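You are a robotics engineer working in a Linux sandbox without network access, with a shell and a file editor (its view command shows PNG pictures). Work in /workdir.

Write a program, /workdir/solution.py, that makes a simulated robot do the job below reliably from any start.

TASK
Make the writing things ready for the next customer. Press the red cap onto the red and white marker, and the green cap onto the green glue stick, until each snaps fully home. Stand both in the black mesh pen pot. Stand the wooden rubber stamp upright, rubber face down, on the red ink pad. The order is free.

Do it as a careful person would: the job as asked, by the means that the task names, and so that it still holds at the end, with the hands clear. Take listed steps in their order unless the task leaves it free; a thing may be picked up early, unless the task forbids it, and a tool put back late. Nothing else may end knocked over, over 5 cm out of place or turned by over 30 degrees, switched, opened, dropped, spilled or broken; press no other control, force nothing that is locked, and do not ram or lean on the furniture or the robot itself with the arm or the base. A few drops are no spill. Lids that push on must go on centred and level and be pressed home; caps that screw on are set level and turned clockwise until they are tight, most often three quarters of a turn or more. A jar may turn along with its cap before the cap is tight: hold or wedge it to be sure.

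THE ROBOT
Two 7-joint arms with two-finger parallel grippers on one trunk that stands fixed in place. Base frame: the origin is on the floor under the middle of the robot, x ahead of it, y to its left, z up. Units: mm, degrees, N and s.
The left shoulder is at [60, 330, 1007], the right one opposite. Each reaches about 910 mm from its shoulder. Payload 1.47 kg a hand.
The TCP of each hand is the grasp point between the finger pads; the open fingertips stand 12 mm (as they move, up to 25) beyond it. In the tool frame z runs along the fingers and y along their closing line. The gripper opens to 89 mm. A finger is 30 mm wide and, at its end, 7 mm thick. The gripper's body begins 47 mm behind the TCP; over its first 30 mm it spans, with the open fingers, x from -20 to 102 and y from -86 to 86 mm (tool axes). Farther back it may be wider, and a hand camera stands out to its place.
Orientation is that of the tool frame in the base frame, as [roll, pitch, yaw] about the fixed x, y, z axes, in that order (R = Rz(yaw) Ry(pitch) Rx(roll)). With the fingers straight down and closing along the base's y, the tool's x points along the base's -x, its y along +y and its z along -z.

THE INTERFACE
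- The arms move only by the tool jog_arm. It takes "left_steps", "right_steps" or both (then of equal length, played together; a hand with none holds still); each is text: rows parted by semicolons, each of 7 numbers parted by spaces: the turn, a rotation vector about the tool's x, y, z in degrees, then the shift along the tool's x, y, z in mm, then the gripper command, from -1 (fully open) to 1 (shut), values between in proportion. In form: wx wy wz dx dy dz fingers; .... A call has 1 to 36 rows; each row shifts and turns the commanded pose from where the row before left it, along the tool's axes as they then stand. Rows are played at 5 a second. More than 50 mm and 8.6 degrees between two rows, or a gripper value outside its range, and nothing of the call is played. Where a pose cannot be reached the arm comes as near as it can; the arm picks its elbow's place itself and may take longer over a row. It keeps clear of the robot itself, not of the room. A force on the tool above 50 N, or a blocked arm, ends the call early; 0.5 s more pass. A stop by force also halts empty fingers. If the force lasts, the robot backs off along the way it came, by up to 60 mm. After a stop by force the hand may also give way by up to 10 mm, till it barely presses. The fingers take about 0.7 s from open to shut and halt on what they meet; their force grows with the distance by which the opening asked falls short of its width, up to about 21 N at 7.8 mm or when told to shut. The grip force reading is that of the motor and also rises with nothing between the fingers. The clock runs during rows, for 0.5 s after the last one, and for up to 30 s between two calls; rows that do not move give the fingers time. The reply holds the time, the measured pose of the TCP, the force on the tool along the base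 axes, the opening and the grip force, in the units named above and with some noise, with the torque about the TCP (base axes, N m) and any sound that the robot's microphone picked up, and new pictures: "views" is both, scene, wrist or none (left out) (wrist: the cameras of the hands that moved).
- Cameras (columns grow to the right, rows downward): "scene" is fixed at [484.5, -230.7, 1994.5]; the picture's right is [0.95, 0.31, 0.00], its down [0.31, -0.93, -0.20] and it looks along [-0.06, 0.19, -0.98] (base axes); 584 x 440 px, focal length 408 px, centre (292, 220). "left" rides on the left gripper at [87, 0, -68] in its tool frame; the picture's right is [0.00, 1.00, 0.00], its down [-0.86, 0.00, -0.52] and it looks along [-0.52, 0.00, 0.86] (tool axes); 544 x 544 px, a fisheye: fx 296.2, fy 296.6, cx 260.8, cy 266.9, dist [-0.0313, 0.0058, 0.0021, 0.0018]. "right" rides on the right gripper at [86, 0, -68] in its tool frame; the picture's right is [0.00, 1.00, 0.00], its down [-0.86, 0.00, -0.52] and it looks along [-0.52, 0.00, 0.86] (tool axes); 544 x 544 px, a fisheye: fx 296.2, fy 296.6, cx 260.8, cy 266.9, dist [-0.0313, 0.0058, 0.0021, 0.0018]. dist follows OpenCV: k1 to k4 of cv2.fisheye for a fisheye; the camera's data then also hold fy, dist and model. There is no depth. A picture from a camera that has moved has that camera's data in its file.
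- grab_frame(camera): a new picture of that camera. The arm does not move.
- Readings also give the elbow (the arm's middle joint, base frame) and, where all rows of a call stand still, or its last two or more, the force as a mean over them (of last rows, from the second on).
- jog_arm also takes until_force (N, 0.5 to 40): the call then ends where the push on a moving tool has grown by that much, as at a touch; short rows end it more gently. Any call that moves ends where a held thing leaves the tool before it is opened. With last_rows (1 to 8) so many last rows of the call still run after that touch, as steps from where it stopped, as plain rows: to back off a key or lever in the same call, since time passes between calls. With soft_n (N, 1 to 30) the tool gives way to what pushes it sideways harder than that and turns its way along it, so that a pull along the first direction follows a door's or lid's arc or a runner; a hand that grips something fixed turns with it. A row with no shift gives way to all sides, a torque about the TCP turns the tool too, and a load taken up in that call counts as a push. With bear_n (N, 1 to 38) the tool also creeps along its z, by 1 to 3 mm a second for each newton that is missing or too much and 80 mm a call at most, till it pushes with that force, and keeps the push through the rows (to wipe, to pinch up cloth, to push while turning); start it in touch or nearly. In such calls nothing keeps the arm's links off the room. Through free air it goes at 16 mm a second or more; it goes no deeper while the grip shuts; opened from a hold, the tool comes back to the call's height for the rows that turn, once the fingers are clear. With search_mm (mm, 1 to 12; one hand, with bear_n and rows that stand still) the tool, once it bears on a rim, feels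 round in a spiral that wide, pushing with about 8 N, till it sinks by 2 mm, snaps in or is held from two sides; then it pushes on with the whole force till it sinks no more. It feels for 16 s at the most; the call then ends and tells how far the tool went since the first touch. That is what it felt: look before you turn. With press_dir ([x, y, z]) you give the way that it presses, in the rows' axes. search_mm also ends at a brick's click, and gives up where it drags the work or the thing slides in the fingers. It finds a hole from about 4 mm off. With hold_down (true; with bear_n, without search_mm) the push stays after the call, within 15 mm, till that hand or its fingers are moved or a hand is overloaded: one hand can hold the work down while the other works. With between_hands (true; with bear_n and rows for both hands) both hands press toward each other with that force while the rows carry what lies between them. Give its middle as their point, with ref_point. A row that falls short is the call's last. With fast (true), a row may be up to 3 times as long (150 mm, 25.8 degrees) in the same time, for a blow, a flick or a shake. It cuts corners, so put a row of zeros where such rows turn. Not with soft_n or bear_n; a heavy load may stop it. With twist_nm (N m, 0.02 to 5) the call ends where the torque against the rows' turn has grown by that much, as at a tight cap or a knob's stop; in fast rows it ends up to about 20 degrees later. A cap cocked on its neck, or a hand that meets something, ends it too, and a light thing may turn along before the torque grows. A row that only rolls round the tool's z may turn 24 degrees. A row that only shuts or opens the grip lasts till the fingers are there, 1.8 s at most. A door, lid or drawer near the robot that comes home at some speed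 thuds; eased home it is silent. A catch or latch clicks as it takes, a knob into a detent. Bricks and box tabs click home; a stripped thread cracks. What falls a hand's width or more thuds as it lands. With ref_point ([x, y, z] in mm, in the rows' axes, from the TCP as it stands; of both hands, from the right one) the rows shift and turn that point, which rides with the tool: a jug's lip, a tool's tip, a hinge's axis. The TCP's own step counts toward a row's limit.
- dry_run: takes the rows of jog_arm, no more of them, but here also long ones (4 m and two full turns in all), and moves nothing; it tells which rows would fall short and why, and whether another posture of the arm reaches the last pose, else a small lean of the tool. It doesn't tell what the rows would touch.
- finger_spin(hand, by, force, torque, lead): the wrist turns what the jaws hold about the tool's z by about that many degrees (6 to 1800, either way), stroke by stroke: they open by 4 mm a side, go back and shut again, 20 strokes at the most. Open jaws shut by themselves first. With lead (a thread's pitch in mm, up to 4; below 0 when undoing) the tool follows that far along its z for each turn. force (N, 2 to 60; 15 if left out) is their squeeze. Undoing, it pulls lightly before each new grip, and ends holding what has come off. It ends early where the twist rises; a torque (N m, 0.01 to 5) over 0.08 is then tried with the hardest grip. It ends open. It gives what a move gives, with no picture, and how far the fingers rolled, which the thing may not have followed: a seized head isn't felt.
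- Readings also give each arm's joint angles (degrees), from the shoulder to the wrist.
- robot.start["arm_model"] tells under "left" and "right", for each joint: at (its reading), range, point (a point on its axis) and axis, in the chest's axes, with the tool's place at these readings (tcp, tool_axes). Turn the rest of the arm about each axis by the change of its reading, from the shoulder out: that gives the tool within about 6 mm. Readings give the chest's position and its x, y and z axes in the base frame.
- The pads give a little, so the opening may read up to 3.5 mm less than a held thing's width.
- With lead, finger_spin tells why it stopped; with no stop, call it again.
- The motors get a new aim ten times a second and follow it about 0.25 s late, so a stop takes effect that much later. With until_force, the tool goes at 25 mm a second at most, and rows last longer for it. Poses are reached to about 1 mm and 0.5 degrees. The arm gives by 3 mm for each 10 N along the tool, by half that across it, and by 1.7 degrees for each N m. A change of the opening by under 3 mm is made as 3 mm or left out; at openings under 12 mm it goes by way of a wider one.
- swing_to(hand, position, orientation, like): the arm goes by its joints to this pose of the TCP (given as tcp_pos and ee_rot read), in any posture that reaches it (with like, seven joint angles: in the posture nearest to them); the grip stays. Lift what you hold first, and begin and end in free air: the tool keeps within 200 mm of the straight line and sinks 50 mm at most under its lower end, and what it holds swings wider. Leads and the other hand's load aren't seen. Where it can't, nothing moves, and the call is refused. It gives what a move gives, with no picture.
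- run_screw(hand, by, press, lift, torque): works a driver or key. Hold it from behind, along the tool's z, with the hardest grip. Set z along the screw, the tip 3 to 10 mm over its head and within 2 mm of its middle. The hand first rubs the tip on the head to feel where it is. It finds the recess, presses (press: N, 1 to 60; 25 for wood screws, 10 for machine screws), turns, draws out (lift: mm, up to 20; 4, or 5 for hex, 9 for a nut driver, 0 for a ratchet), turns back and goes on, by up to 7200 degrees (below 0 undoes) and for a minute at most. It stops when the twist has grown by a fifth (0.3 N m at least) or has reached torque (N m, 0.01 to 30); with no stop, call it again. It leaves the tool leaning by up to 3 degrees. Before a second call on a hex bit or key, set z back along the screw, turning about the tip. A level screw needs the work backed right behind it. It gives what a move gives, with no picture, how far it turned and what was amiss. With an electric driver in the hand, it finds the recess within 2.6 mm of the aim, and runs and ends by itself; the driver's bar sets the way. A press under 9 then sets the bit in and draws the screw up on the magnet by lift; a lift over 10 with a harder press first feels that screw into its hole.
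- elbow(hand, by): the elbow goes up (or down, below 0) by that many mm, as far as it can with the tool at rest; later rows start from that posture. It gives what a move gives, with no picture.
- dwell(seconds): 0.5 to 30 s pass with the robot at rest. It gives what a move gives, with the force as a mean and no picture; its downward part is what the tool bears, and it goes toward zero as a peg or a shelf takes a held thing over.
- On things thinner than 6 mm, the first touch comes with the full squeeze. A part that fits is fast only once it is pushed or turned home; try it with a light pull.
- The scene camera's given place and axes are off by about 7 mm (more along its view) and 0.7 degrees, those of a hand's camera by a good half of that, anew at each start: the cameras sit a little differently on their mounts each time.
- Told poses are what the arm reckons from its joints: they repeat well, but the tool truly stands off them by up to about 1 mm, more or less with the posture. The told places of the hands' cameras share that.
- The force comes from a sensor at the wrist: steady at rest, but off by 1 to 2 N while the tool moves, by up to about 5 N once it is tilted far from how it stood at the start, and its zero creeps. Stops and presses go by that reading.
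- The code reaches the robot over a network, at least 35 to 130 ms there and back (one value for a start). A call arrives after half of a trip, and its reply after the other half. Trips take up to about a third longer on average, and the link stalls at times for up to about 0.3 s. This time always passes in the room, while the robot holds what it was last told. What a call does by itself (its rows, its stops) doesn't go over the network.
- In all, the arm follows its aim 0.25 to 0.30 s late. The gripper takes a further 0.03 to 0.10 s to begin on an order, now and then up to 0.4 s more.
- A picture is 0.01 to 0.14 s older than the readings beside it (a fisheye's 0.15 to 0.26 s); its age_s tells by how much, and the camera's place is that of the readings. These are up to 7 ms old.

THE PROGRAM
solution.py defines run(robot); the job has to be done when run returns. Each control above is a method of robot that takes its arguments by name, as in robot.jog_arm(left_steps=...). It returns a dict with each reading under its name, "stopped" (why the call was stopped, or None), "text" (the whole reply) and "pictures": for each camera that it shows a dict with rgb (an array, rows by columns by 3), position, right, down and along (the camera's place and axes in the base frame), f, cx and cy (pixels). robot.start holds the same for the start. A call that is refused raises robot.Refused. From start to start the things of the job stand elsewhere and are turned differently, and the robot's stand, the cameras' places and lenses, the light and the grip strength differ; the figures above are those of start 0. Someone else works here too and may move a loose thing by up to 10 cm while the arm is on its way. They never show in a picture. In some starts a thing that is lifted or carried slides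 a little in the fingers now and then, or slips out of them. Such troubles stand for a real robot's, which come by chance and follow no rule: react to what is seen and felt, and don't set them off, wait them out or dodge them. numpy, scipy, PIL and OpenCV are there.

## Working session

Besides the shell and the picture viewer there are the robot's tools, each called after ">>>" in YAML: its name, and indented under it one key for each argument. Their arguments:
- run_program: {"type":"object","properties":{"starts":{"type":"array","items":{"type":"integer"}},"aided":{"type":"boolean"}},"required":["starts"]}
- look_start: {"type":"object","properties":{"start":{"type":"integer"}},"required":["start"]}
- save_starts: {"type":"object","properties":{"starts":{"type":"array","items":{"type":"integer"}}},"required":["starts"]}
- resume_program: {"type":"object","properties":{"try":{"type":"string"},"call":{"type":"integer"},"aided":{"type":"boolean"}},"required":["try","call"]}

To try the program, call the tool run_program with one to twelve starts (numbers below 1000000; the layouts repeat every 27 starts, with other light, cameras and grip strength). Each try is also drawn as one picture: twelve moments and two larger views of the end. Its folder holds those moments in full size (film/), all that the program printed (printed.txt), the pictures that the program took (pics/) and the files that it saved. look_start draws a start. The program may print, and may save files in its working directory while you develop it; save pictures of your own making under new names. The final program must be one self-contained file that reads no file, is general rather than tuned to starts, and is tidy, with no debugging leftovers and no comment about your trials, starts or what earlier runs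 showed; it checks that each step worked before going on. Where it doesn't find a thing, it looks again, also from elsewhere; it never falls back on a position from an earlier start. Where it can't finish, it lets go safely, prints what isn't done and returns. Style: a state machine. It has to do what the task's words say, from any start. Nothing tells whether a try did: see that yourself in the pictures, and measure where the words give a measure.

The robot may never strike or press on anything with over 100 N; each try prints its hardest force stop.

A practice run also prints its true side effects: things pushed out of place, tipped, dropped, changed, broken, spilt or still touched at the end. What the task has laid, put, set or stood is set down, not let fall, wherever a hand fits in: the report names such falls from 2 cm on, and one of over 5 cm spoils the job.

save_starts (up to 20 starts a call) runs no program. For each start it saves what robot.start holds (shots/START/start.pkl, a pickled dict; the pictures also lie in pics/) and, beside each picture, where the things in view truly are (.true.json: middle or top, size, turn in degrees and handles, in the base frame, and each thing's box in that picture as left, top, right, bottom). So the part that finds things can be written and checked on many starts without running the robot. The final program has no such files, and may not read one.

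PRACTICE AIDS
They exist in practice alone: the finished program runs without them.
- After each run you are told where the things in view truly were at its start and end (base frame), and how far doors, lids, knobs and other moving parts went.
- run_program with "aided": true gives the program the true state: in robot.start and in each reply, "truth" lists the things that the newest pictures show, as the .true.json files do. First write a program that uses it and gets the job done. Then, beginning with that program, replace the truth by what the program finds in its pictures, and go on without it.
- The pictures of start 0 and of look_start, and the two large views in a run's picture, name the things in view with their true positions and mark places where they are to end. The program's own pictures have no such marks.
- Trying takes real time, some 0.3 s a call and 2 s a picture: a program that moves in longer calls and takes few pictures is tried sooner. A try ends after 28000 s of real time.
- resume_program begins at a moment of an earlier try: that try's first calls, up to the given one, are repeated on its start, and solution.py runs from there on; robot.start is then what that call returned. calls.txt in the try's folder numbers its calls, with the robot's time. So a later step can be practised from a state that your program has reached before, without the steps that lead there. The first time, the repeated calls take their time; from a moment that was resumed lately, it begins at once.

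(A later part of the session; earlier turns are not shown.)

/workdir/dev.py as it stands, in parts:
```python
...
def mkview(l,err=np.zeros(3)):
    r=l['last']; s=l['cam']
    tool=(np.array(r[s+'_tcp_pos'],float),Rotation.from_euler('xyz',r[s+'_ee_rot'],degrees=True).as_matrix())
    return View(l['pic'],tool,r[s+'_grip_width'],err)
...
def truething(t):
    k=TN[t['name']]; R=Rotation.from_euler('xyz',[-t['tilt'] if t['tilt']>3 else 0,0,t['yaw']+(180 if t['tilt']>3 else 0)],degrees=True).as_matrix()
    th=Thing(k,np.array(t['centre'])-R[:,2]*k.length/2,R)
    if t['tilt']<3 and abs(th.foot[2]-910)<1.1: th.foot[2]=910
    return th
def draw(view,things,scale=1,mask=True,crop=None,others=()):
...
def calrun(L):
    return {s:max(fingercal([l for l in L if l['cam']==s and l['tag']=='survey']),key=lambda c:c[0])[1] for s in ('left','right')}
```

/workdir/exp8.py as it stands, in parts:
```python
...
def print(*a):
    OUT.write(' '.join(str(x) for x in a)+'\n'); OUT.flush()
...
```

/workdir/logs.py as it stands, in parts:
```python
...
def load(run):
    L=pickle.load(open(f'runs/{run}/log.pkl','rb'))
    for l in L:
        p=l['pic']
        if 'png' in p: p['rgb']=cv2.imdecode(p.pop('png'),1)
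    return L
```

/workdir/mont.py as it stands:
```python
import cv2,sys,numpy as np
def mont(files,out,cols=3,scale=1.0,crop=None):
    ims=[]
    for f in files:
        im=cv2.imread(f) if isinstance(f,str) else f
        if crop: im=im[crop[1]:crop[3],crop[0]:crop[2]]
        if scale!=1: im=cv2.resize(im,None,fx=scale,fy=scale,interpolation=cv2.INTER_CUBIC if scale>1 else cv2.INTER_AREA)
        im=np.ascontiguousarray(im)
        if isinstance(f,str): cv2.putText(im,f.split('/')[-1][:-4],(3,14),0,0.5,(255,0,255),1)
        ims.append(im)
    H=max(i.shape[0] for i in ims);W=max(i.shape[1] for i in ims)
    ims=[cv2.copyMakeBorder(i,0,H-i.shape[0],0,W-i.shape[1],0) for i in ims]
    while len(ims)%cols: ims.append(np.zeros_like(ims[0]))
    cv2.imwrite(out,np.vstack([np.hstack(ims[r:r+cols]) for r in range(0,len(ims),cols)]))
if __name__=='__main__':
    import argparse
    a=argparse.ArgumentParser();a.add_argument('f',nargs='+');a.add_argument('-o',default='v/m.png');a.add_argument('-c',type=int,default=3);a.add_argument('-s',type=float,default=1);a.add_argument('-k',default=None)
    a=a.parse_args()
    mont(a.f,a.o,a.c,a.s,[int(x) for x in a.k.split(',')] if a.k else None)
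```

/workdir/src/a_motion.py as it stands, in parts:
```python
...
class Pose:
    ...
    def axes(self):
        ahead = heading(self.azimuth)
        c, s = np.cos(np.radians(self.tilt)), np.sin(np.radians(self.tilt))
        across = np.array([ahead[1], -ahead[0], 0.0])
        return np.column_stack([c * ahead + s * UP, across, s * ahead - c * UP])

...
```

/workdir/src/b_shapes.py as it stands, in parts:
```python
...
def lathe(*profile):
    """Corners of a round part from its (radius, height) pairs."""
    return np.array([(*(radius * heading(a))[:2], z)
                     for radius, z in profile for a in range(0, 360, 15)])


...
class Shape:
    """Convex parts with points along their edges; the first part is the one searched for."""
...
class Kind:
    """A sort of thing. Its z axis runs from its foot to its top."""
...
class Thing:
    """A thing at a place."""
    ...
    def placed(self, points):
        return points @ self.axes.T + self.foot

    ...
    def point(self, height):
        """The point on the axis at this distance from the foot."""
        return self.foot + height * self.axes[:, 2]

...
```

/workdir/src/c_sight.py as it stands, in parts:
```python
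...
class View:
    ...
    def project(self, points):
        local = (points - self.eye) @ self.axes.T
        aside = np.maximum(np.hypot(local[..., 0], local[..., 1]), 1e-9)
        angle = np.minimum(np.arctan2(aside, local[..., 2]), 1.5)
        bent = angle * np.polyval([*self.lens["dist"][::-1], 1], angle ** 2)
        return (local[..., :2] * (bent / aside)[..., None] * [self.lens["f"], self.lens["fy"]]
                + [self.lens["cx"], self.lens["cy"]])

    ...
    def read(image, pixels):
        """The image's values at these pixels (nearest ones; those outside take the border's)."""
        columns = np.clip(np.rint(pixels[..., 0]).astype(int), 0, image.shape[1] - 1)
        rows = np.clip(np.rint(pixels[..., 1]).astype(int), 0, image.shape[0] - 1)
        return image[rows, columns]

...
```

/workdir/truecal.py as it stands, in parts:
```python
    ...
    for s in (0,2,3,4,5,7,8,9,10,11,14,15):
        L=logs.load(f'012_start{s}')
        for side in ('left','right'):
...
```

```bash
cd /workdir && cat exp7.py; cat exp8.py | tail -80
```

```text
import pickle
LOG=[]
OUT=open('out.txt','w')
def print(*a):
    OUT.write(' '.join(str(x) for x in a)+'\n'); OUT.flush()
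np.set_printoptions(precision=1,suppress=True)
SHAPE={'marker':(9,127),'glue stick':(12.5,89),'marker cap':(9,45),'glue stick cap':(12.5,31),'pen pot':(40,98),'rubber stamp':(32,78),'ink pad':(65,14),'ink pad lid':(60,45),'tumbler':(40,92),'desk bell':(42,60)}
class Spy:
    def __init__(s,robot):
        s.r=robot; s.start=robot.start; s.Refused=robot.Refused; s.T={}; s.note(robot.start,'start',{})
    def note(s,r,name,kw):
        for t in r.get('truth',[]):
            o=s.T.get(t['name'])
            if o and t['name'] in SHAPE and np.linalg.norm(np.array(o['centre'])-t['centre'])>4 and t['name'] not in s.held and t['name'] not in s.free:
                print('   MOVED',t['name'],o['centre'],t['centre'],t.get('yaw'),t.get('tilt'),'t',r.get('time_s'),r.get('left_tcp_pos'),r.get('right_tcp_pos'))
            s.T[t['name']]=t
        if r.get('stopped') and 'as was asked' not in r['stopped']: print('   STOP',r['stopped'])
        if r.get('heard'): print('   HEARD',r['heard'])
        if s.held and 'time_s' in r:
            h=s.hand; p=np.array(r[h+'_tcp_pos']); R=Rotation.from_euler('xyz',r[h+'_ee_rot'],degrees=True).as_matrix()
            t=s.T[s.held[0]]; rel=R.T@(np.array(t['centre'])-p)
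            if s.rel is not None and np.linalg.norm(rel-s.rel)>1.8: print('   SLID',s.held,np.round(s.rel,1),np.round(rel,1),'tilt',t['tilt'],'w',r[h+'_grip_width'],'t',r['time_s'],p,t['centre'])
            if s.rel is None or np.linalg.norm(rel-s.rel)>1.8: s.rel=rel
    held=();rel=None;free=()
    def hold(s,hand,*names): s.hand=hand; s.held=names; s.rel=None
    def __getattr__(s,n):
        def f(**kw):
            r=getattr(s.r,n)(**kw); s.note(r,n,kw); return r
        return f
    def foot(s,n):
        t=s.T[n]; return np.array([*t['centre'][:2],910.0])
def room(S,without=()):
    pts=[]
    for n,(r,h) in SHAPE.items():
        if n in S.T and n not in without:
            t=S.T[n]; c=t['centre']
            z0,z1=t.get('foot_top_z',(910,955))
            if n=='marker' and t['tilt']>45: r=60
            pts+=[(c[0]+r*k*np.cos(a),c[1]+r*k*np.sin(a),z) for a in np.arange(0,6.28,0.2) for z in np.linspace(z0,z1,12) for k in (0.5,1)]
    return Room(910,np.array(pts),[])
def shot(S,arm,tag,cam=None):
    r=S.grab_frame(camera=cam or arm.side)
    pic=dict(r['pictures'][cam or arm.side]); pic['png']=cv2.imencode('.png',pic.pop('rgb'))[1]
    LOG.append(dict(tag=tag,cam=cam or arm.side,pic=pic,seen=[t['name'] for t in r.get('truth',[])],truth=dict(S.T),reply={k:v for k,v in r.items() if k not in('pictures','truth','text')},last={k:v for k,v in arm.reply.items() if k not in('pictures','truth','text')}))
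def go(S,arm,goal,load=0,without=()):
    sp=gripper_spheres(max(arm.opening,0))
    if load: sp=np.vstack([sp,[(*(np.array([0,0,12])+arm.pose.axes.T@(-UP*d)),30 if 'rubber stamp' in without else 12) for d in np.linspace(0,load-10,5)]])
    arm.move(*room(S,without).route(arm,arm.pose,goal,sp))
def pinch(arm,pt,az,tilt):
    p=arm.facing(pt,az,tilt); return p.moved(-12*p.axes[:,2])
def choose(S,arms,src,dst,w,without,up=(45,45),turn_by=None):
    rm=room(S,without); out=[]
    for arm in arms:
        for tilt in (0,12,24,36,48,58,66):
            ends=[]
            for pt,u in zip((src,dst),up):
                c=[]
                for rel in range(-150,151,15):
                    if tilt and abs(rel)>60: continue
                    p=pinch(arm,pt,arm.radial(pt)+rel,tilt)
                    if arm.reaches(p) and arm.reaches(p.raised(u)):
                        cl=min(rm.clearance(arm,[p,p.raised(20)],gripper_spheres(w)))
                        c.append((abs(rel)*0.05+max(0,20-cl)*3,p))
                ends.append(c)
            for (c1,p1),(c2,p2) in itertools.product(*ends):
                mis=0 if turn_by is None else max(0,abs(wrap(p2.azimuth-p1.azimuth-turn_by,180))-10)*0.5
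                out.append((c1+c2+tilt*0.5+mis,arm,p1,p2))
    out.sort(key=lambda c:c[0]); c=out[0]
    print('  choose',round(c[0],1),c[1].side,c[2],c[3])
    return c[1:]
def park(S,arm):
    go(S,arm,arm.facing([400,430*arm.outward,1250],15*arm.outward,31))
def use(S,arms,arm):
    for a in arms:
        if a is not arm and gap(a.pose.at,[400,430*a.outward])>5: park(S,a)
def pick(S,arm,name,p,w,names=()):
    arm.asked_opening=WIDE_OPEN
    f0=np.array(S.T[name]['centre'])
    go(S,arm,p.raised(50))
    shot(S,arm,'hover '+name)
    if name.endswith('cap') and not names:
        for da in (-60,60):
            q=replace(p,azimuth=p.azimuth+da).raised(90)
            if arm.reaches(q) and min(room(S).clearance(arm,subdivide([p.raised(90),q],20,10),gripper_spheres(89)))>10:
                arm.move(p.raised(90),q); shot(S,arm,'side '+name); arm.move(p.raised(90))
        arm.move(p.raised(50))
    d=np.array(S.T[name]['centre'])-f0
    if np.linalg.norm(d)>3: raise Retry('moved')
    arm.grip(w); arm.move(p,step=20); shot(S,arm,'at '+name)
    d=np.array(S.T[name]['centre'])-f0
    if np.linalg.norm(d)>3: arm.move(p.raised(60)); raise Retry('moved')
    arm.grip(0); print('  width',arm.opening)
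    S.hold(arm.side,name,*names); arm.grip(0)
    arm.move(p.raised(25),step=15); shot(S,arm,'held '+name)
def drop(S,arm,w,up=60):
    S.hold(None); arm.grip(w); arm.move(arm.pose.raised(up),step=20)
def stamp(S,arms):
    k=S.foot('rubber stamp')+61*UP; d=S.foot('ink pad')+(14+61)*UP
    arm,p1,p2=choose(S,arms,k,d,55,['rubber stamp'],(70,60),S.T['ink pad']['yaw']-S.T['rubber stamp']['yaw'])
    use(S,arms,arm); pick(S,arm,'rubber stamp',p1,55)
    go(S,arm,p2.raised(45),61,['rubber stamp']); shot(S,arm,'over pad')
    arm.move(p2.raised(12).moved(S.foot('ink pad')+75*UP-d)); t=arm.feel_down(25); print('  touch',t,arm.frame[0][2]-p2.at[2])
    drop(S,arm,55); shot(S,arm,'stamp done')
def cap(S,arms,name,h,top,seat,pin,w):
    c=S.foot(name+' cap')+pin*UP; d=S.foot(name)+(seat+pin)*UP
    arm,p1,p2=choose(S,arms,c,d,w,[name,name+' cap'],(50,top-seat+15))
    use(S,arms,arm); pick(S,arm,name+' cap',p1,w)
    go(S,arm,p2.raised(top-seat+22),pin,[name+' cap']); shot(S,arm,'over '+name)
    off=S.foot(name)-S.foot(name+' cap'); arm.settle(arm.pose.moved(off-10*UP)); shot(S,arm,'over2 '+name)
    z=lambda: S.T[name+' cap']['foot_top_z'][0]-910
    step=seat+8.6
    if arm.opening<10: raise Retry('lost')
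    t=arm.feel_down(z()-step-1.5,step=3); print('  touch',t,z()); shot(S,arm,'lowered '+name)
    S.hold(None); S.free=(name+' cap',); arm.grip(w-19); q=arm.pose; res=[z()]
    for k in range(3):
        y=q.axes[:,1]*(4+k*0.7)
        arm._play([q.moved(y),q.moved(y),q.moved(-y),q.moved(-y),q.moved(y),q.moved(y),q.moved(-y),q.moved(-y),q,q]); res.append(z()); shot(S,arm,'wiggled '+name)
        if z()<step-4: break
    print('  wiggle',res,S.T[name+' cap']['tilt'],S.T[name]['tilt'])
    drop(S,arm,w,45); shot(S,arm,'capped '+name); S.free=()
    if z()>step-4: raise Retry('stuck')
    arm.grip(0)
    t=S.foot(name)+(seat+h+12)*UP; p=arm.pose; tip=24.5*p.axes[:,2]-(15*p.axes[:,0] if p.tilt>3 else 0)
    arm.settle(replace(p,at=t-tip)); arm.feel_down(25); z0=arm.frame[0][2]
    for i in range(14):
        arm.push(-2.5*UP)
        if arm.reply.get('heard') or arm.force[2]>42: break
    print('  pressed',arm.force,arm.frame[0][2]-z0,S.T[name+' cap']['foot_top_z'])
    arm.push((2.5*i+8)*UP); arm.move(arm.pose.raised(30)); arm.grip(89); shot(S,arm,'pressed '+name)
def pot(S,arms,name,L,pin,w,off):
    c=S.foot(name)+(L-pin)*UP; P=S.foot('pen pot'); d=P+(7+L-pin)*UP
    arm,p1,p2=choose(S,arms,c,d,w,[name,name+' cap','pen pot','glue stick','glue stick cap'],(40,105))
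    use(S,arms,arm); pick(S,arm,name+' cap',p1,w,[name])
    o=-9*heading(p2.azimuth) if off is None else -20*unit(S.foot('glue stick')-P)
    go(S,arm,p2.moved(o).raised(108),L-pin,[name,name+' cap']); shot(S,arm,'over pot '+name)
    arm.move(arm.pose.moved(S.foot('pen pot')-P)); arm.move(arm.pose.raised(-15)); t=arm.feel_down(110,step=5); print('  touch',t,arm.frame[0][2]-p2.at[2],S.T[name]['foot_top_z'])
    drop(S,arm,w-14); shot(S,arm,'in pot '+name)
def stand(S,arms):
    arm=arms[0]; use(S,arms,arm); t=S.T['marker']; az=t['yaw']+90; az0=S.az0; c=np.array(t['centre'])
    if t['tilt']<20: return
    p=Pose(c+heading(az)*(63.5-62-6.7)+20.4*UP,az,45)
    pick(S,arm,'marker',p,42)
    rm=room(S,['marker']); best=[]
    for x in range(380,760,25):
        for y in range(0,400,25):
            for rel in range(-120,121,30):
                q=arm.facing([x,y,978.7],arm.radial(np.array([x,y,0]))+rel,-45)
                if arm.reaches(q.moved(50*heading(q.azimuth)+50*UP)) and -15<(q.at-25*heading(q.azimuth)-c)@heading(az0)<90 and gap(q.at,c)<160:
                    sp=np.vstack([gripper_spheres(60),[(-10,0,30,70)]])
                    best.append((gap(q.at,c)*0.05+abs(rel)*0.05+max(0,30-min(rm.clearance(arm,[q],sp))),q))
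    q=min(best,key=lambda b:b[0])[1]; print('  stand',q)
    arm.move(p.raised(110)); arm.move(q.raised(100)); arm.move(q.raised(15)); shot(S,arm,'upright marker')
    t=arm.feel_down(35,2,3); print('  touch',t,arm.frame[0][2]-q.at[2],S.T['marker']['tilt'])
    S.hold(None); arm.grip(45); arm.move(arm.pose.moved(50*heading(q.azimuth)+50*UP),step=15); shot(S,arm,'stood marker'); arm.move(arm.within_reach(arm.pose.raised(70)))
def survey(S,arms,tag):
    for a in arms: a.asked_opening=89; park(S,a)
    shot(S,arms[0],tag,'scene')
    if tag=='survey': S.az0=S.T['marker']['yaw']+90
    for a in arms:
        o=a.outward
        for p,az,t in (([430,30*o,1200],0,22),([690,220*o,1190],-10*o,36),([390,260*o,1230],-15*o,25)):
            p=np.array(p,float); a.move(a.facing(p,az,t)); shot(S,a,tag)
        park(S,a)
def run(robot):
    S=Spy(robot); S.az0=S.T['marker']['yaw']+90 if 'marker' in S.T else 0; arms=[Arm(S,'left'),Arm(S,'right')]
    try:
        survey(S,arms,'survey')
        for f in (lambda:stamp(S,arms),lambda:cap(S,arms,'glue stick',31,89,67.5,23,48),lambda:pot(S,arms,'glue stick',97,7,48,None),
                  lambda:stand(S,arms),lambda:cap(S,arms,'marker',45,127,91.3,30,42),lambda:pot(S,arms,'marker',135,16,42,1)):
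            for k in range(2):
                try:
                    print('STEP',arms[0].reply['time_s'],arms[1].reply['time_s']); f(); break
                except (Retry,IndexError,ValueError) as e:
                    print('RETRY',repr(e)); S.hold(None)
                    for a in arms:
                        a.grip(50)
                        try: a.move(a.within_reach(a.pose.raised(max(0,1130-a.pose.at[2])+1))); a.grip(89); shot(S,a,'retry')
                        except Retry as e: print(e)
                    if 'moved' not in str(e): survey(S,arms,'trouble'); break
        survey(S,arms,'final')
    finally:
        pickle.dump(LOG,open('log.pkl','wb'))
        for n in SHAPE:
            if n in S.T: print('END',n,S.T[n]['centre'],S.T[n].get('yaw'),S.T[n].get('tilt'))
        y=q.axes[:,1]*(4+k*0.7)
        arm._play([q.moved(y),q.moved(y),q.moved(-y),q.moved(-y),q.moved(y),q.moved(y),q.moved(-y),q.moved(-y),q,q]); res.append(z()); shot(S,arm,'wiggled '+name)
        if z()<step-4: break
    print('  wiggle',res,S.T[name+' cap']['tilt'],S.T[name]['tilt'])
    drop(S,arm,w,45); shot(S,arm,'capped '+name); S.free=()
    if z()>step-4: raise Retry('stuck')
    arm.grip(0)
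    t=S.foot(name)+(seat+h+12)*UP; p=arm.pose; tip=24.5*p.axes[:,2]-(15*p.axes[:,0] if p.tilt>3 else 0)
    arm.settle(replace(p,at=t-tip)); arm.feel_down(25); z0=arm.frame[0][2]
    for i in range(14):
        arm.push(-2.5*UP)
        if arm.reply.get('heard') or arm.force[2]>42: break
    print('  pressed',arm.force,arm.frame[0][2]-z0,S.T[name+' cap']['foot_top_z'])
    arm.push((2.5*i+8)*UP); arm.move(arm.pose.raised(30)); arm.grip(89); shot(S,arm,'pressed '+name)
def pot(S,arms,name,L,pin,w,off):
    c=S.foot(name)+(L-pin)*UP; P=S.foot('pen pot'); d=P+(7+L-pin)*UP
    arm,p1,p2=choose(S,arms,c,d,w,[name,name+' cap','pen pot','glue stick','glue stick cap'],(40,105))
    use(S,arms,arm); pick(S,arm,name+' cap',p1,w,[name])
    o=-9*heading(p2.azimuth) if off is None else -20*unit(S.foot('glue stick')-P)
    go(S,arm,p2.moved(o).raised(108),L-pin,[name,name+' cap']); shot(S,arm,'over pot '+name)
    arm.move(arm.pose.moved(S.foot('pen pot')-P)); arm.move(arm.pose.raised(-15)); t=arm.feel_down(110,step=5); print('  touch',t,arm.frame[0][2]-p2.at[2],S.T[name]['foot_top_z'])
    drop(S,arm,w-14); shot(S,arm,'in pot '+name)
def stand(S,arms):
    arm=arms[0]; use(S,arms,arm); t=S.T['marker']; az=t['yaw']+90; az0=S.az0; c=np.array(t['centre'])
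    if t['tilt']<20: return
    p=Pose(c+heading(az)*(63.5-62-6.7)+20.4*UP,az,45)
    pick(S,arm,'marker',p,42)
    rm=room(S,['marker']); best=[]
    for x in range(380,760,25):
        for y in range(0,400,25):
            for rel in range(-120,121,30):
                q=arm.facing([x,y,978.7],arm.radial(np.array([x,y,0]))+rel,-45)
                if arm.reaches(q.moved(50*heading(q.azimuth)+50*UP)) and -15<(q.at-25*heading(q.azimuth)-c)@heading(az0)<90 and gap(q.at,c)<160:
                    sp=np.vstack([gripper_spheres(60),[(-10,0,30,70)]])
                    best.append((gap(q.at,c)*0.05+abs(rel)*0.05+max(0,30-min(rm.clearance(arm,[q],sp))),q))
    q=min(best,key=lambda b:b[0])[1]; print('  stand',q)
    arm.move(p.raised(110)); arm.move(q.raised(100)); arm.move(q.raised(15)); shot(S,arm,'upright marker')
    t=arm.feel_down(35,2,3); print('  touch',t,arm.frame[0][2]-q.at[2],S.T['marker']['tilt'])
    S.hold(None); arm.grip(45); arm.move(arm.pose.moved(50*heading(q.azimuth)+50*UP),step=15); shot(S,arm,'stood marker'); arm.move(arm.within_reach(arm.pose.raised(70)))
def survey(S,arms,tag):
    for a in arms: a.asked_opening=89; park(S,a)
    shot(S,arms[0],tag,'scene')
    if tag=='survey': S.az0=S.T['marker']['yaw']+90
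    for a in arms:
        o=a.outward
        for p,az,t in (([430,30*o,1200],0,22),([690,220*o,1190],-10*o,36),([390,260*o,1230],-15*o,25)):
            p=np.array(p,float); a.move(a.facing(p,az,t)); shot(S,a,tag)
        park(S,a)

def hop(S,arms,name,top,step,body,pin,w,dia,offs):
    c=S.foot(name+' cap')+pin*UP; d=S.foot(name)+(step+pin)*UP
    arm,p1,p2=choose(S,arms,c,d,w,[name,name+' cap'],(50,top-step+15))
    use(S,arms,arm); pick(S,arm,name+' cap',p1,w)
    go(S,arm,p2.raised(top-step+15),pin,[name+' cap'])
    S.hold(None); S.free=(name,name+' cap')
    z=lambda: S.T[name+' cap']['foot_top_z'][0]-910
    arm.move(p2.raised(3).moved(S.foot(name)-S.foot(name+' cap')))
    for ox,oy in offs:
        off=S.foot(name)-S.foot(name+' cap')
        q=arm.pose.moved(off+p2.axes[:,0]*ox+p2.axes[:,1]*oy+(step+1.5-z())*UP)
        arm.move(q); z0=z(); arm.grip(dia+12); res=[z0,z()]
        for k,da in enumerate((0,90,0,90)):
            if z()<step-4 and k: break
            g=Pose(S.foot(name)+(body-9+24.3)*UP+np.append(np.random.randn(2)*0.7,0),p2.azimuth+da*np.sign(arm.radial(p2.at)-p2.azimuth+1e-3),0)
            arm.move(g,step=15); arm.grip(0); wd=arm.opening; arm.grip(dia+12); res.append((z(),wd))
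        print('RES',name,ox,oy,res,'SEATED' if z()<step-4 else 'STUCK',S.T[name]['centre'],S.T[name]['tilt'],S.T[name+' cap']['tilt'])
        if S.T[name]['tilt']>10: return
        if z()>step-4: shot(S,arm,'stuck')
        g=replace(p2,at=S.foot(name)+(z()+pin+12)*UP); arm.move(g); arm.grip(0); arm.move(g.raised(step+3-z()))
def run(robot):
    S=Spy(robot); arms=[Arm(S,'left'),Arm(S,'right')]
    offs=[(0,0),(1,0),(-1,0),(0,1),(0,-1),(1,1),(-1,-1),(2,0),(-2,0),(0,2),(0,-2),(1.5,-1.5),(-1.5,1.5),(0.5,0),(0,0.5),(1,0),(-1,0)]
    try:
        for a in arms: park(S,a)
        shot(S,arms[0],'x','scene'); S.az0=S.T['marker']['yaw']+90
        if S.T['marker']['centre'][1]>120:
            stand(S,arms); hop(S,arms,'marker',127,100,88,30,42,18,offs)
        else: hop(S,arms,'glue stick',89,76,65,23,48,25,offs)
    finally:
        pickle.dump(LOG,open('log.pkl','wb'))
```

View /workdir/v/m.png

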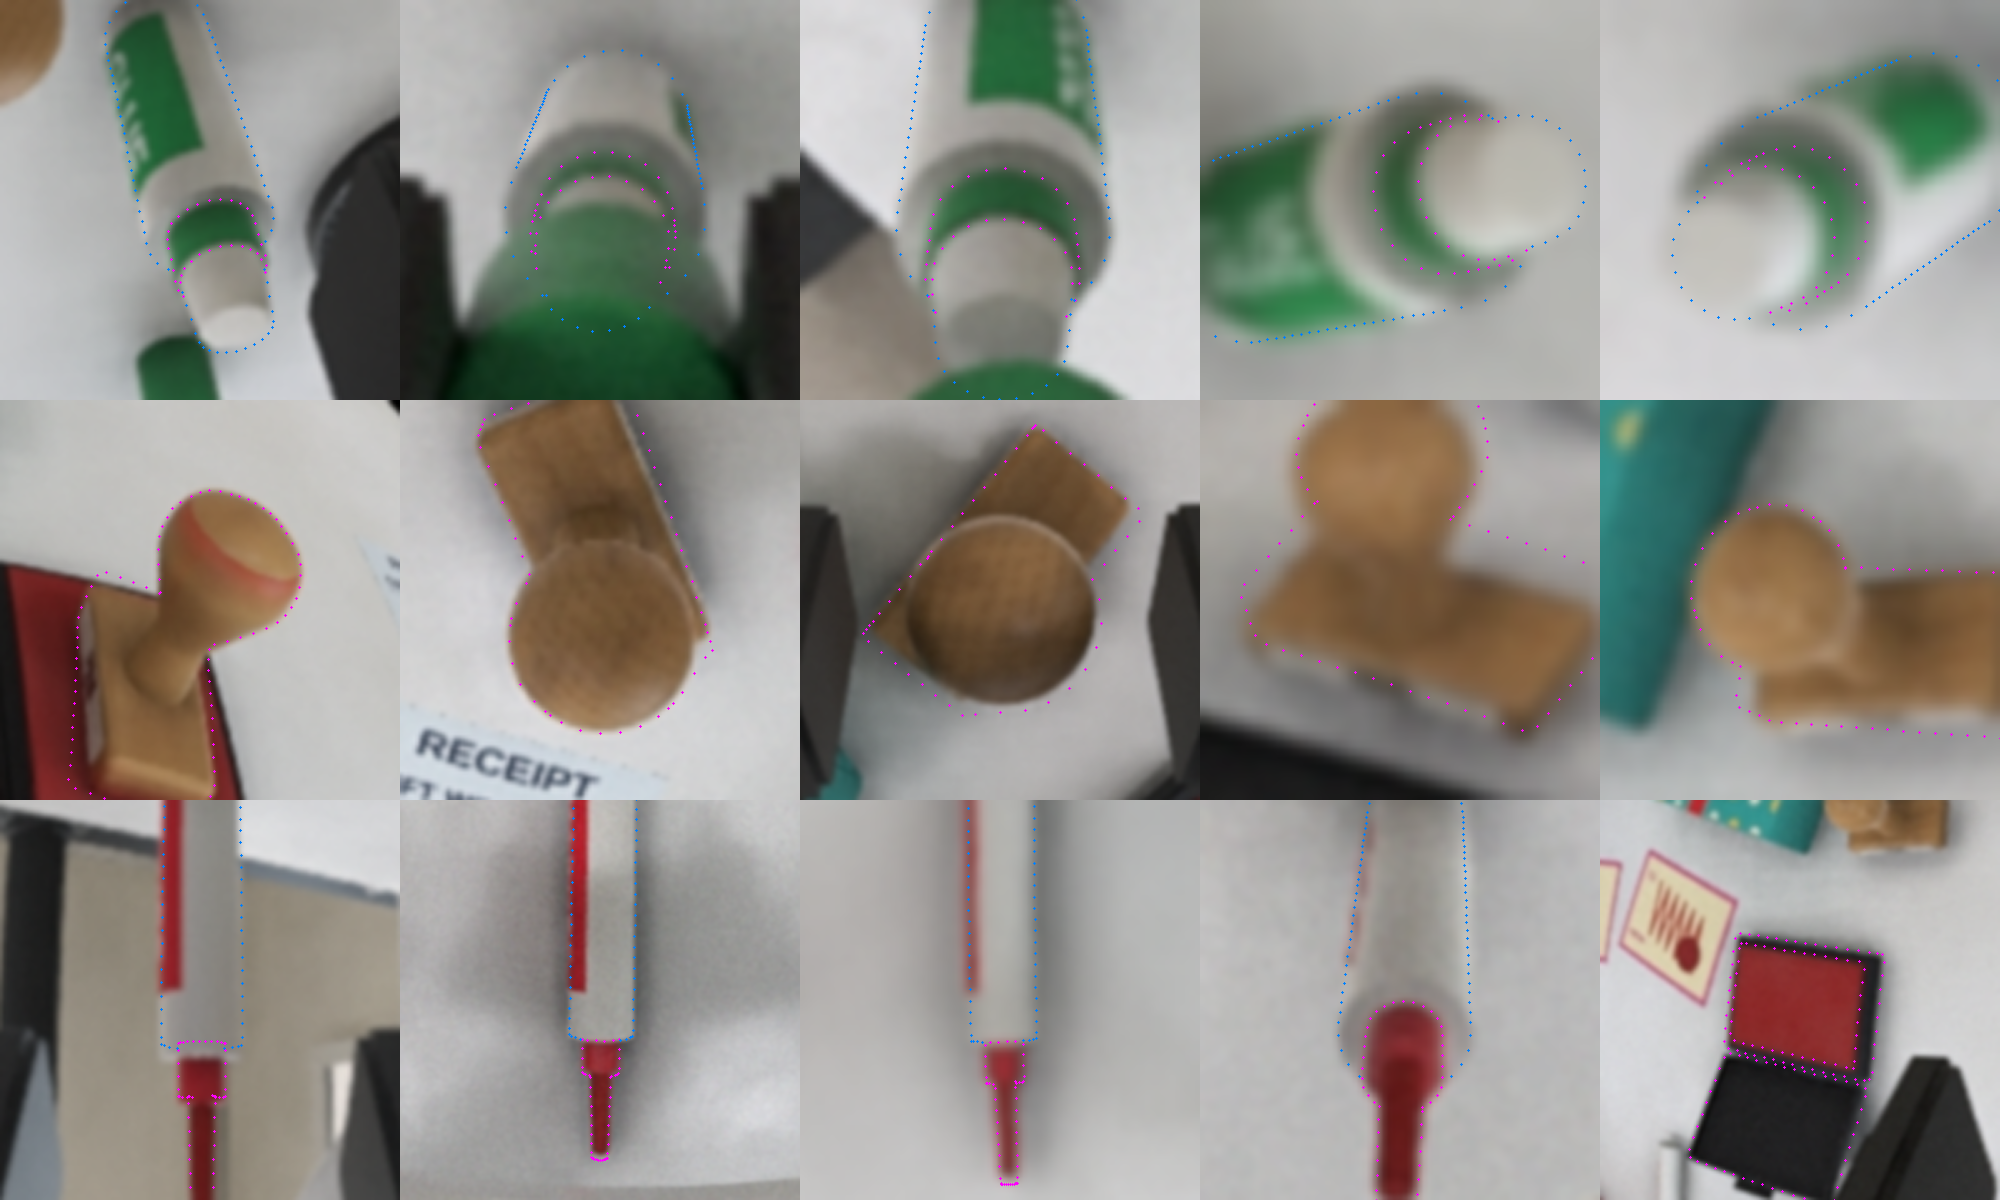

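```bash
cd /workdir && cat > t.py <<'E'
from dev import *
import pickle
ST=(0,2,3,4,5,7,8,9,10,11,14,15)
E={}
for s in ST:
    L=logs.load(f'012_start{s}'); E[s]=calrun(L)
pickle.dump(E,open('cal012.pkl','wb'))
ims=[]
for s in (3,4,8,10,11,14):
    L=logs.load(f'012_start{s}')
    th=np.radians(np.arange(-180,180,2.0)); z=np.arange(90,0,-0.5)
    acc=np.zeros((len(z),len(th),3)); w=np.zeros((len(z),len(th)))
    for l in L:
        if l['cam']=='scene' or 'glue stick' not in l['truth']: continue
        if l['tag'].startswith(('lowered','wiggled','capped')): break
        v=mkview(l,E[s][l['cam']]); t=truething(l['truth']['glue stick'])
        r=np.where(z<65.5,12.5,8.2)[:,None]
        P=t.placed(np.dstack([r*np.cos(th),r*np.sin(th),z[:,None]+0*th])); N=np.dstack([np.cos(th)+0*r,np.sin(th)+0*r,0*r*th])@t.axes.T
        d=v.eye-P; dist=np.linalg.norm(d,axis=2); c=np.clip(np.sum(N*d,axis=2)/dist,0,1)
        px=v.project(P); k=(c/dist*100)**4*v.read(v.open,px)
        acc+=cv2.remap(v.rgb,np.float32(px),None,cv2.INTER_LINEAR)*k[...,None]; w+=k
    im=np.uint8(acc/(w[...,None]+1e-12))[:,:,::-1]; im=cv2.resize(im,None,fx=3,fy=2)
    for zz in range(0,90,10): cv2.line(im,(0,int((90-zz)*4)),(20,int((90-zz)*4)),(0,0,255),1); cv2.putText(im,str(zz),(22,int((90-zz)*4)),0,0.4,(0,0,255))
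    for a in range(-180,180,30): cv2.line(im,(int((a+180)*1.5),345),(int((a+180)*1.5),360),(0,0,255),1); cv2.putText(im,str(a),(int((a+180)*1.5),340),0,0.35,(0,0,255))
    ims.append(im); print(s,L[1]['truth']['glue stick'])
mont(ims,'v/m.png',3)
E
python t.py
```

```text
3 {'name': 'glue stick', 'centre': [532.0, -113.0, 954.0], 'size': [25.0, 25.0, 89.0], 'yaw': -160.0, 'tilt': 0, 'foot_top_z': [910.0, 999.0]}
4 {'name': 'glue stick', 'centre': [427.0, -281.0, 954.0], 'size': [25.0, 25.0, 89.0], 'yaw': -106.0, 'tilt': 0, 'foot_top_z': [910.0, 999.0]}
8 {'name': 'glue stick', 'centre': [554.0, -32.0, 954.0], 'size': [25.0, 25.0, 89.0], 'yaw': 2.0, 'tilt': 0, 'foot_top_z': [910.0, 999.0]}
10 {'name': 'glue stick', 'centre': [429.0, 70.0, 954.0], 'size': [25.0, 25.0, 89.0], 'yaw': 82.0, 'tilt': 0, 'foot_top_z': [910.0, 999.0]}
11 {'name': 'glue stick', 'centre': [549.0, -367.0, 954.0], 'size': [25.0, 25.0, 89.0], 'yaw': -137.0, 'tilt': 0, 'foot_top_z': [910.0, 999.0]}
14 {'name': 'glue stick', 'centre': [519.0, -334.0, 954.0], 'size': [25.0, 25.0, 89.0], 'yaw': -28.0, 'tilt': 0, 'foot_top_z': [910.0, 999.0]}
```

View /workdir/v/m.png

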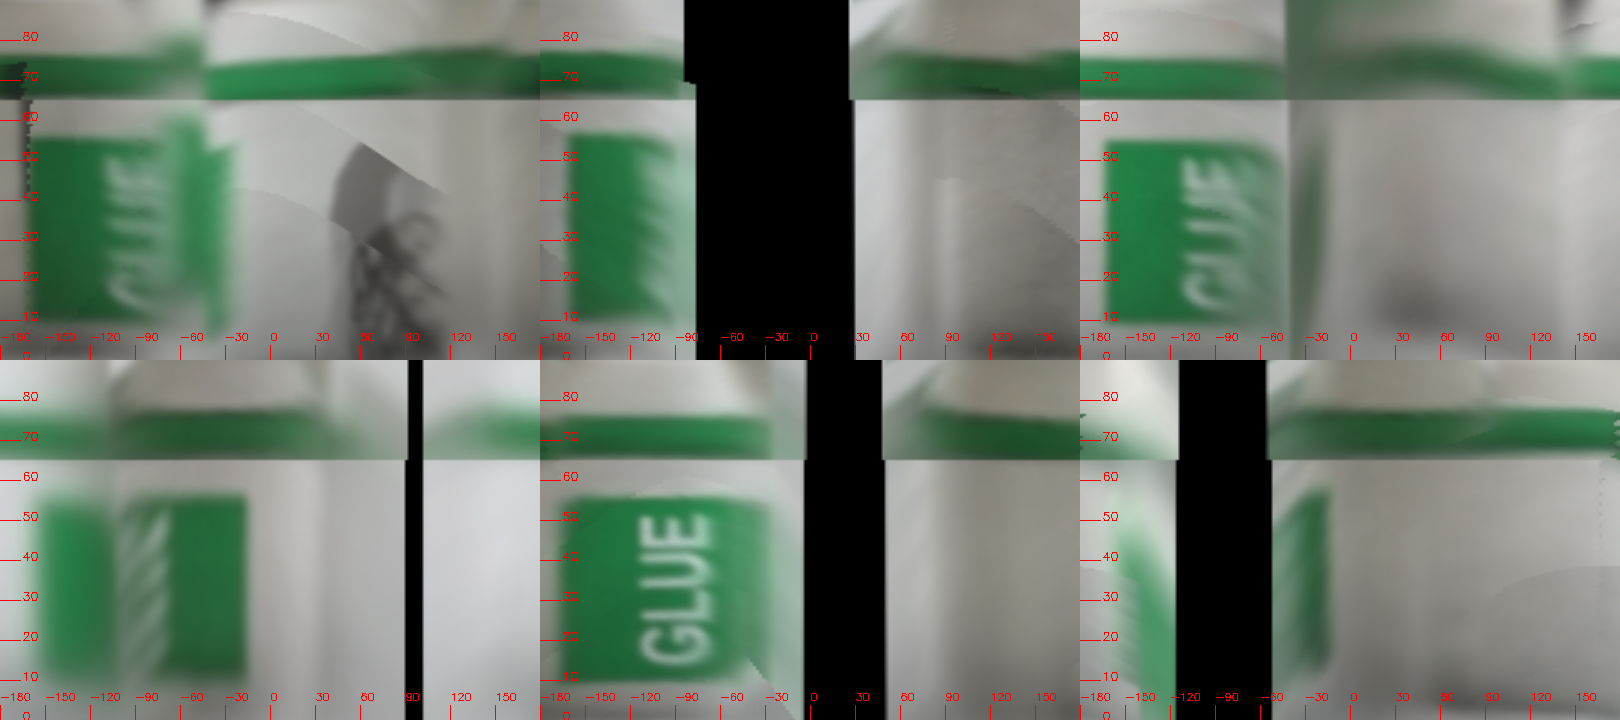

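```bash
cd /workdir && cat > t.py <<'E'
from dev import *
import pickle
from scipy.optimize import minimize
E=pickle.load(open('cal012.pkl','rb'))
ims=[]
for s,tag,k,half in ((3,'hover marker',0,70),(4,'stamp done',0,80),(8,'stamp done',0,80),(14,'hover rubber stamp',0,80),(10,'at rubber stamp',0,80),(11,'hover rubber stamp',0,80),(5,'hover rubber stamp',0,80),(15,'hover rubber stamp',0,80),(15,'held rubber stamp',0,120),(5,'held rubber stamp',0,120),(7,'hover rubber stamp',0,80),(9,'hover rubber stamp',0,80)):
    L=logs.load(f'012_start{s}'); l=[l for l in L if l['tag']==tag][k]; v=mkview(l,E[s][l['cam']]); t=truething(l['truth']['rubber stamp'])
    K=Kind("stamp", Shape(
    (WOOD, lathe((7, 42), (12, 53), (15.6, 61), (15.6, 66), (13, 72), (7, 76), (1, 77))),
    (WOOD, lathe((9, 21), (7, 42))),
    (WOOD, box((-29.5, 29.5), (-13.5, 13.5), (5, 21))), spacing=3), 78, 32,())
    t=Thing(K,t.foot,t.axes); print(l['truth']['rubber stamp'])
    ims.append(draw(v,[t],250/half,False,(v.project(t.point(45)),half)))
mont(ims,'v/m.png',4)
E
python t.py
```

```text
{'name': 'rubber stamp', 'centre': [578.0, 41.0, 963.0], 'size': [62.0, 32.0, 78.0], 'yaw': 170.0, 'tilt': 0, 'foot_top_z': [924.0, 1002.0], 'handles': [[578.0, 41.0, 985.0]]}
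{'name': 'rubber stamp', 'centre': [571.0, -21.0, 963.0], 'size': [62.0, 32.0, 78.0], 'yaw': 104.0, 'tilt': 0, 'foot_top_z': [924.0, 1002.0], 'handles': [[571.0, -21.0, 985.0]]}
{'name': 'rubber stamp', 'centre': [671.0, -20.0, 963.0], 'size': [62.0, 32.0, 78.0], 'yaw': -168.0, 'tilt': 0, 'foot_top_z': [924.0, 1002.0], 'handles': [[671.0, -20.0, 985.0]]}
{'name': 'rubber stamp', 'centre': [720.0, -168.0, 949.0], 'size': [62.0, 32.0, 78.0], 'yaw': 37.0, 'tilt': 0, 'foot_top_z': [910.0, 988.0], 'handles': [[720.0, -168.0, 971.0]]}
{'name': 'rubber stamp', 'centre': [781.0, 0.0, 949.0], 'size': [62.0, 32.0, 78.0], 'yaw': -79.0, 'tilt': 0, 'foot_top_z': [910.0, 988.0], 'handles': [[781.0, 0.0, 971.0]]}
{'name': 'rubber stamp', 'centre': [798.0, -256.0, 949.0], 'size': [62.0, 32.0, 78.0], 'yaw': 145.0, 'tilt': 0, 'foot_top_z': [910.0, 988.0], 'handles': [[798.0, -256.0, 971.0]]}
{'name': 'rubber stamp', 'centre': [870.0, -194.0, 949.0], 'size': [62.0, 32.0, 78.0], 'yaw': -155.0, 'tilt': 0, 'foot_top_z': [910.0, 988.0], 'handles': [[870.0, -194.0, 971.0]]}
{'name': 'rubber stamp', 'centre': [688.0, -28.0, 949.0], 'size': [62.0, 32.0, 78.0], 'yaw': 178.0, 'tilt': 0, 'foot_top_z': [910.0, 988.0], 'handles': [[688.0, -28.0, 971.0]]}
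{'name': 'rubber stamp', 'centre': [688.0, -27.0, 974.0], 'size': [62.0, 32.0, 78.0], 'yaw': 177.0, 'tilt': 0, 'foot_top_z': [935.0, 1013.0], 'handles': [[688.0, -27.0, 996.0]]}
{'name': 'rubber stamp', 'centre': [870.0, -194.0, 973.0], 'size': [62.0, 32.0, 78.0], 'yaw': -155.0, 'tilt': 0, 'foot_top_z': [934.0, 1012.0], 'handles': [[870.0, -194.0, 995.0]]}
{'name': 'rubber stamp', 'centre': [723.0, -262.0, 949.0], 'size': [62.0, 32.0, 78.0], 'yaw': 90.0, 'tilt': 0, 'foot_top_z': [910.0, 988.0], 'handles': [[723.0, -262.0, 971.0]]}
{'name': 'rubber stamp', 'centre': [795.0, -392.0, 949.0], 'size': [62.0, 32.0, 78.0], 'yaw': -154.0, 'tilt': 0, 'foot_top_z': [910.0, 988.0], 'handles': [[795.0, -392.0, 971.0]]}
```

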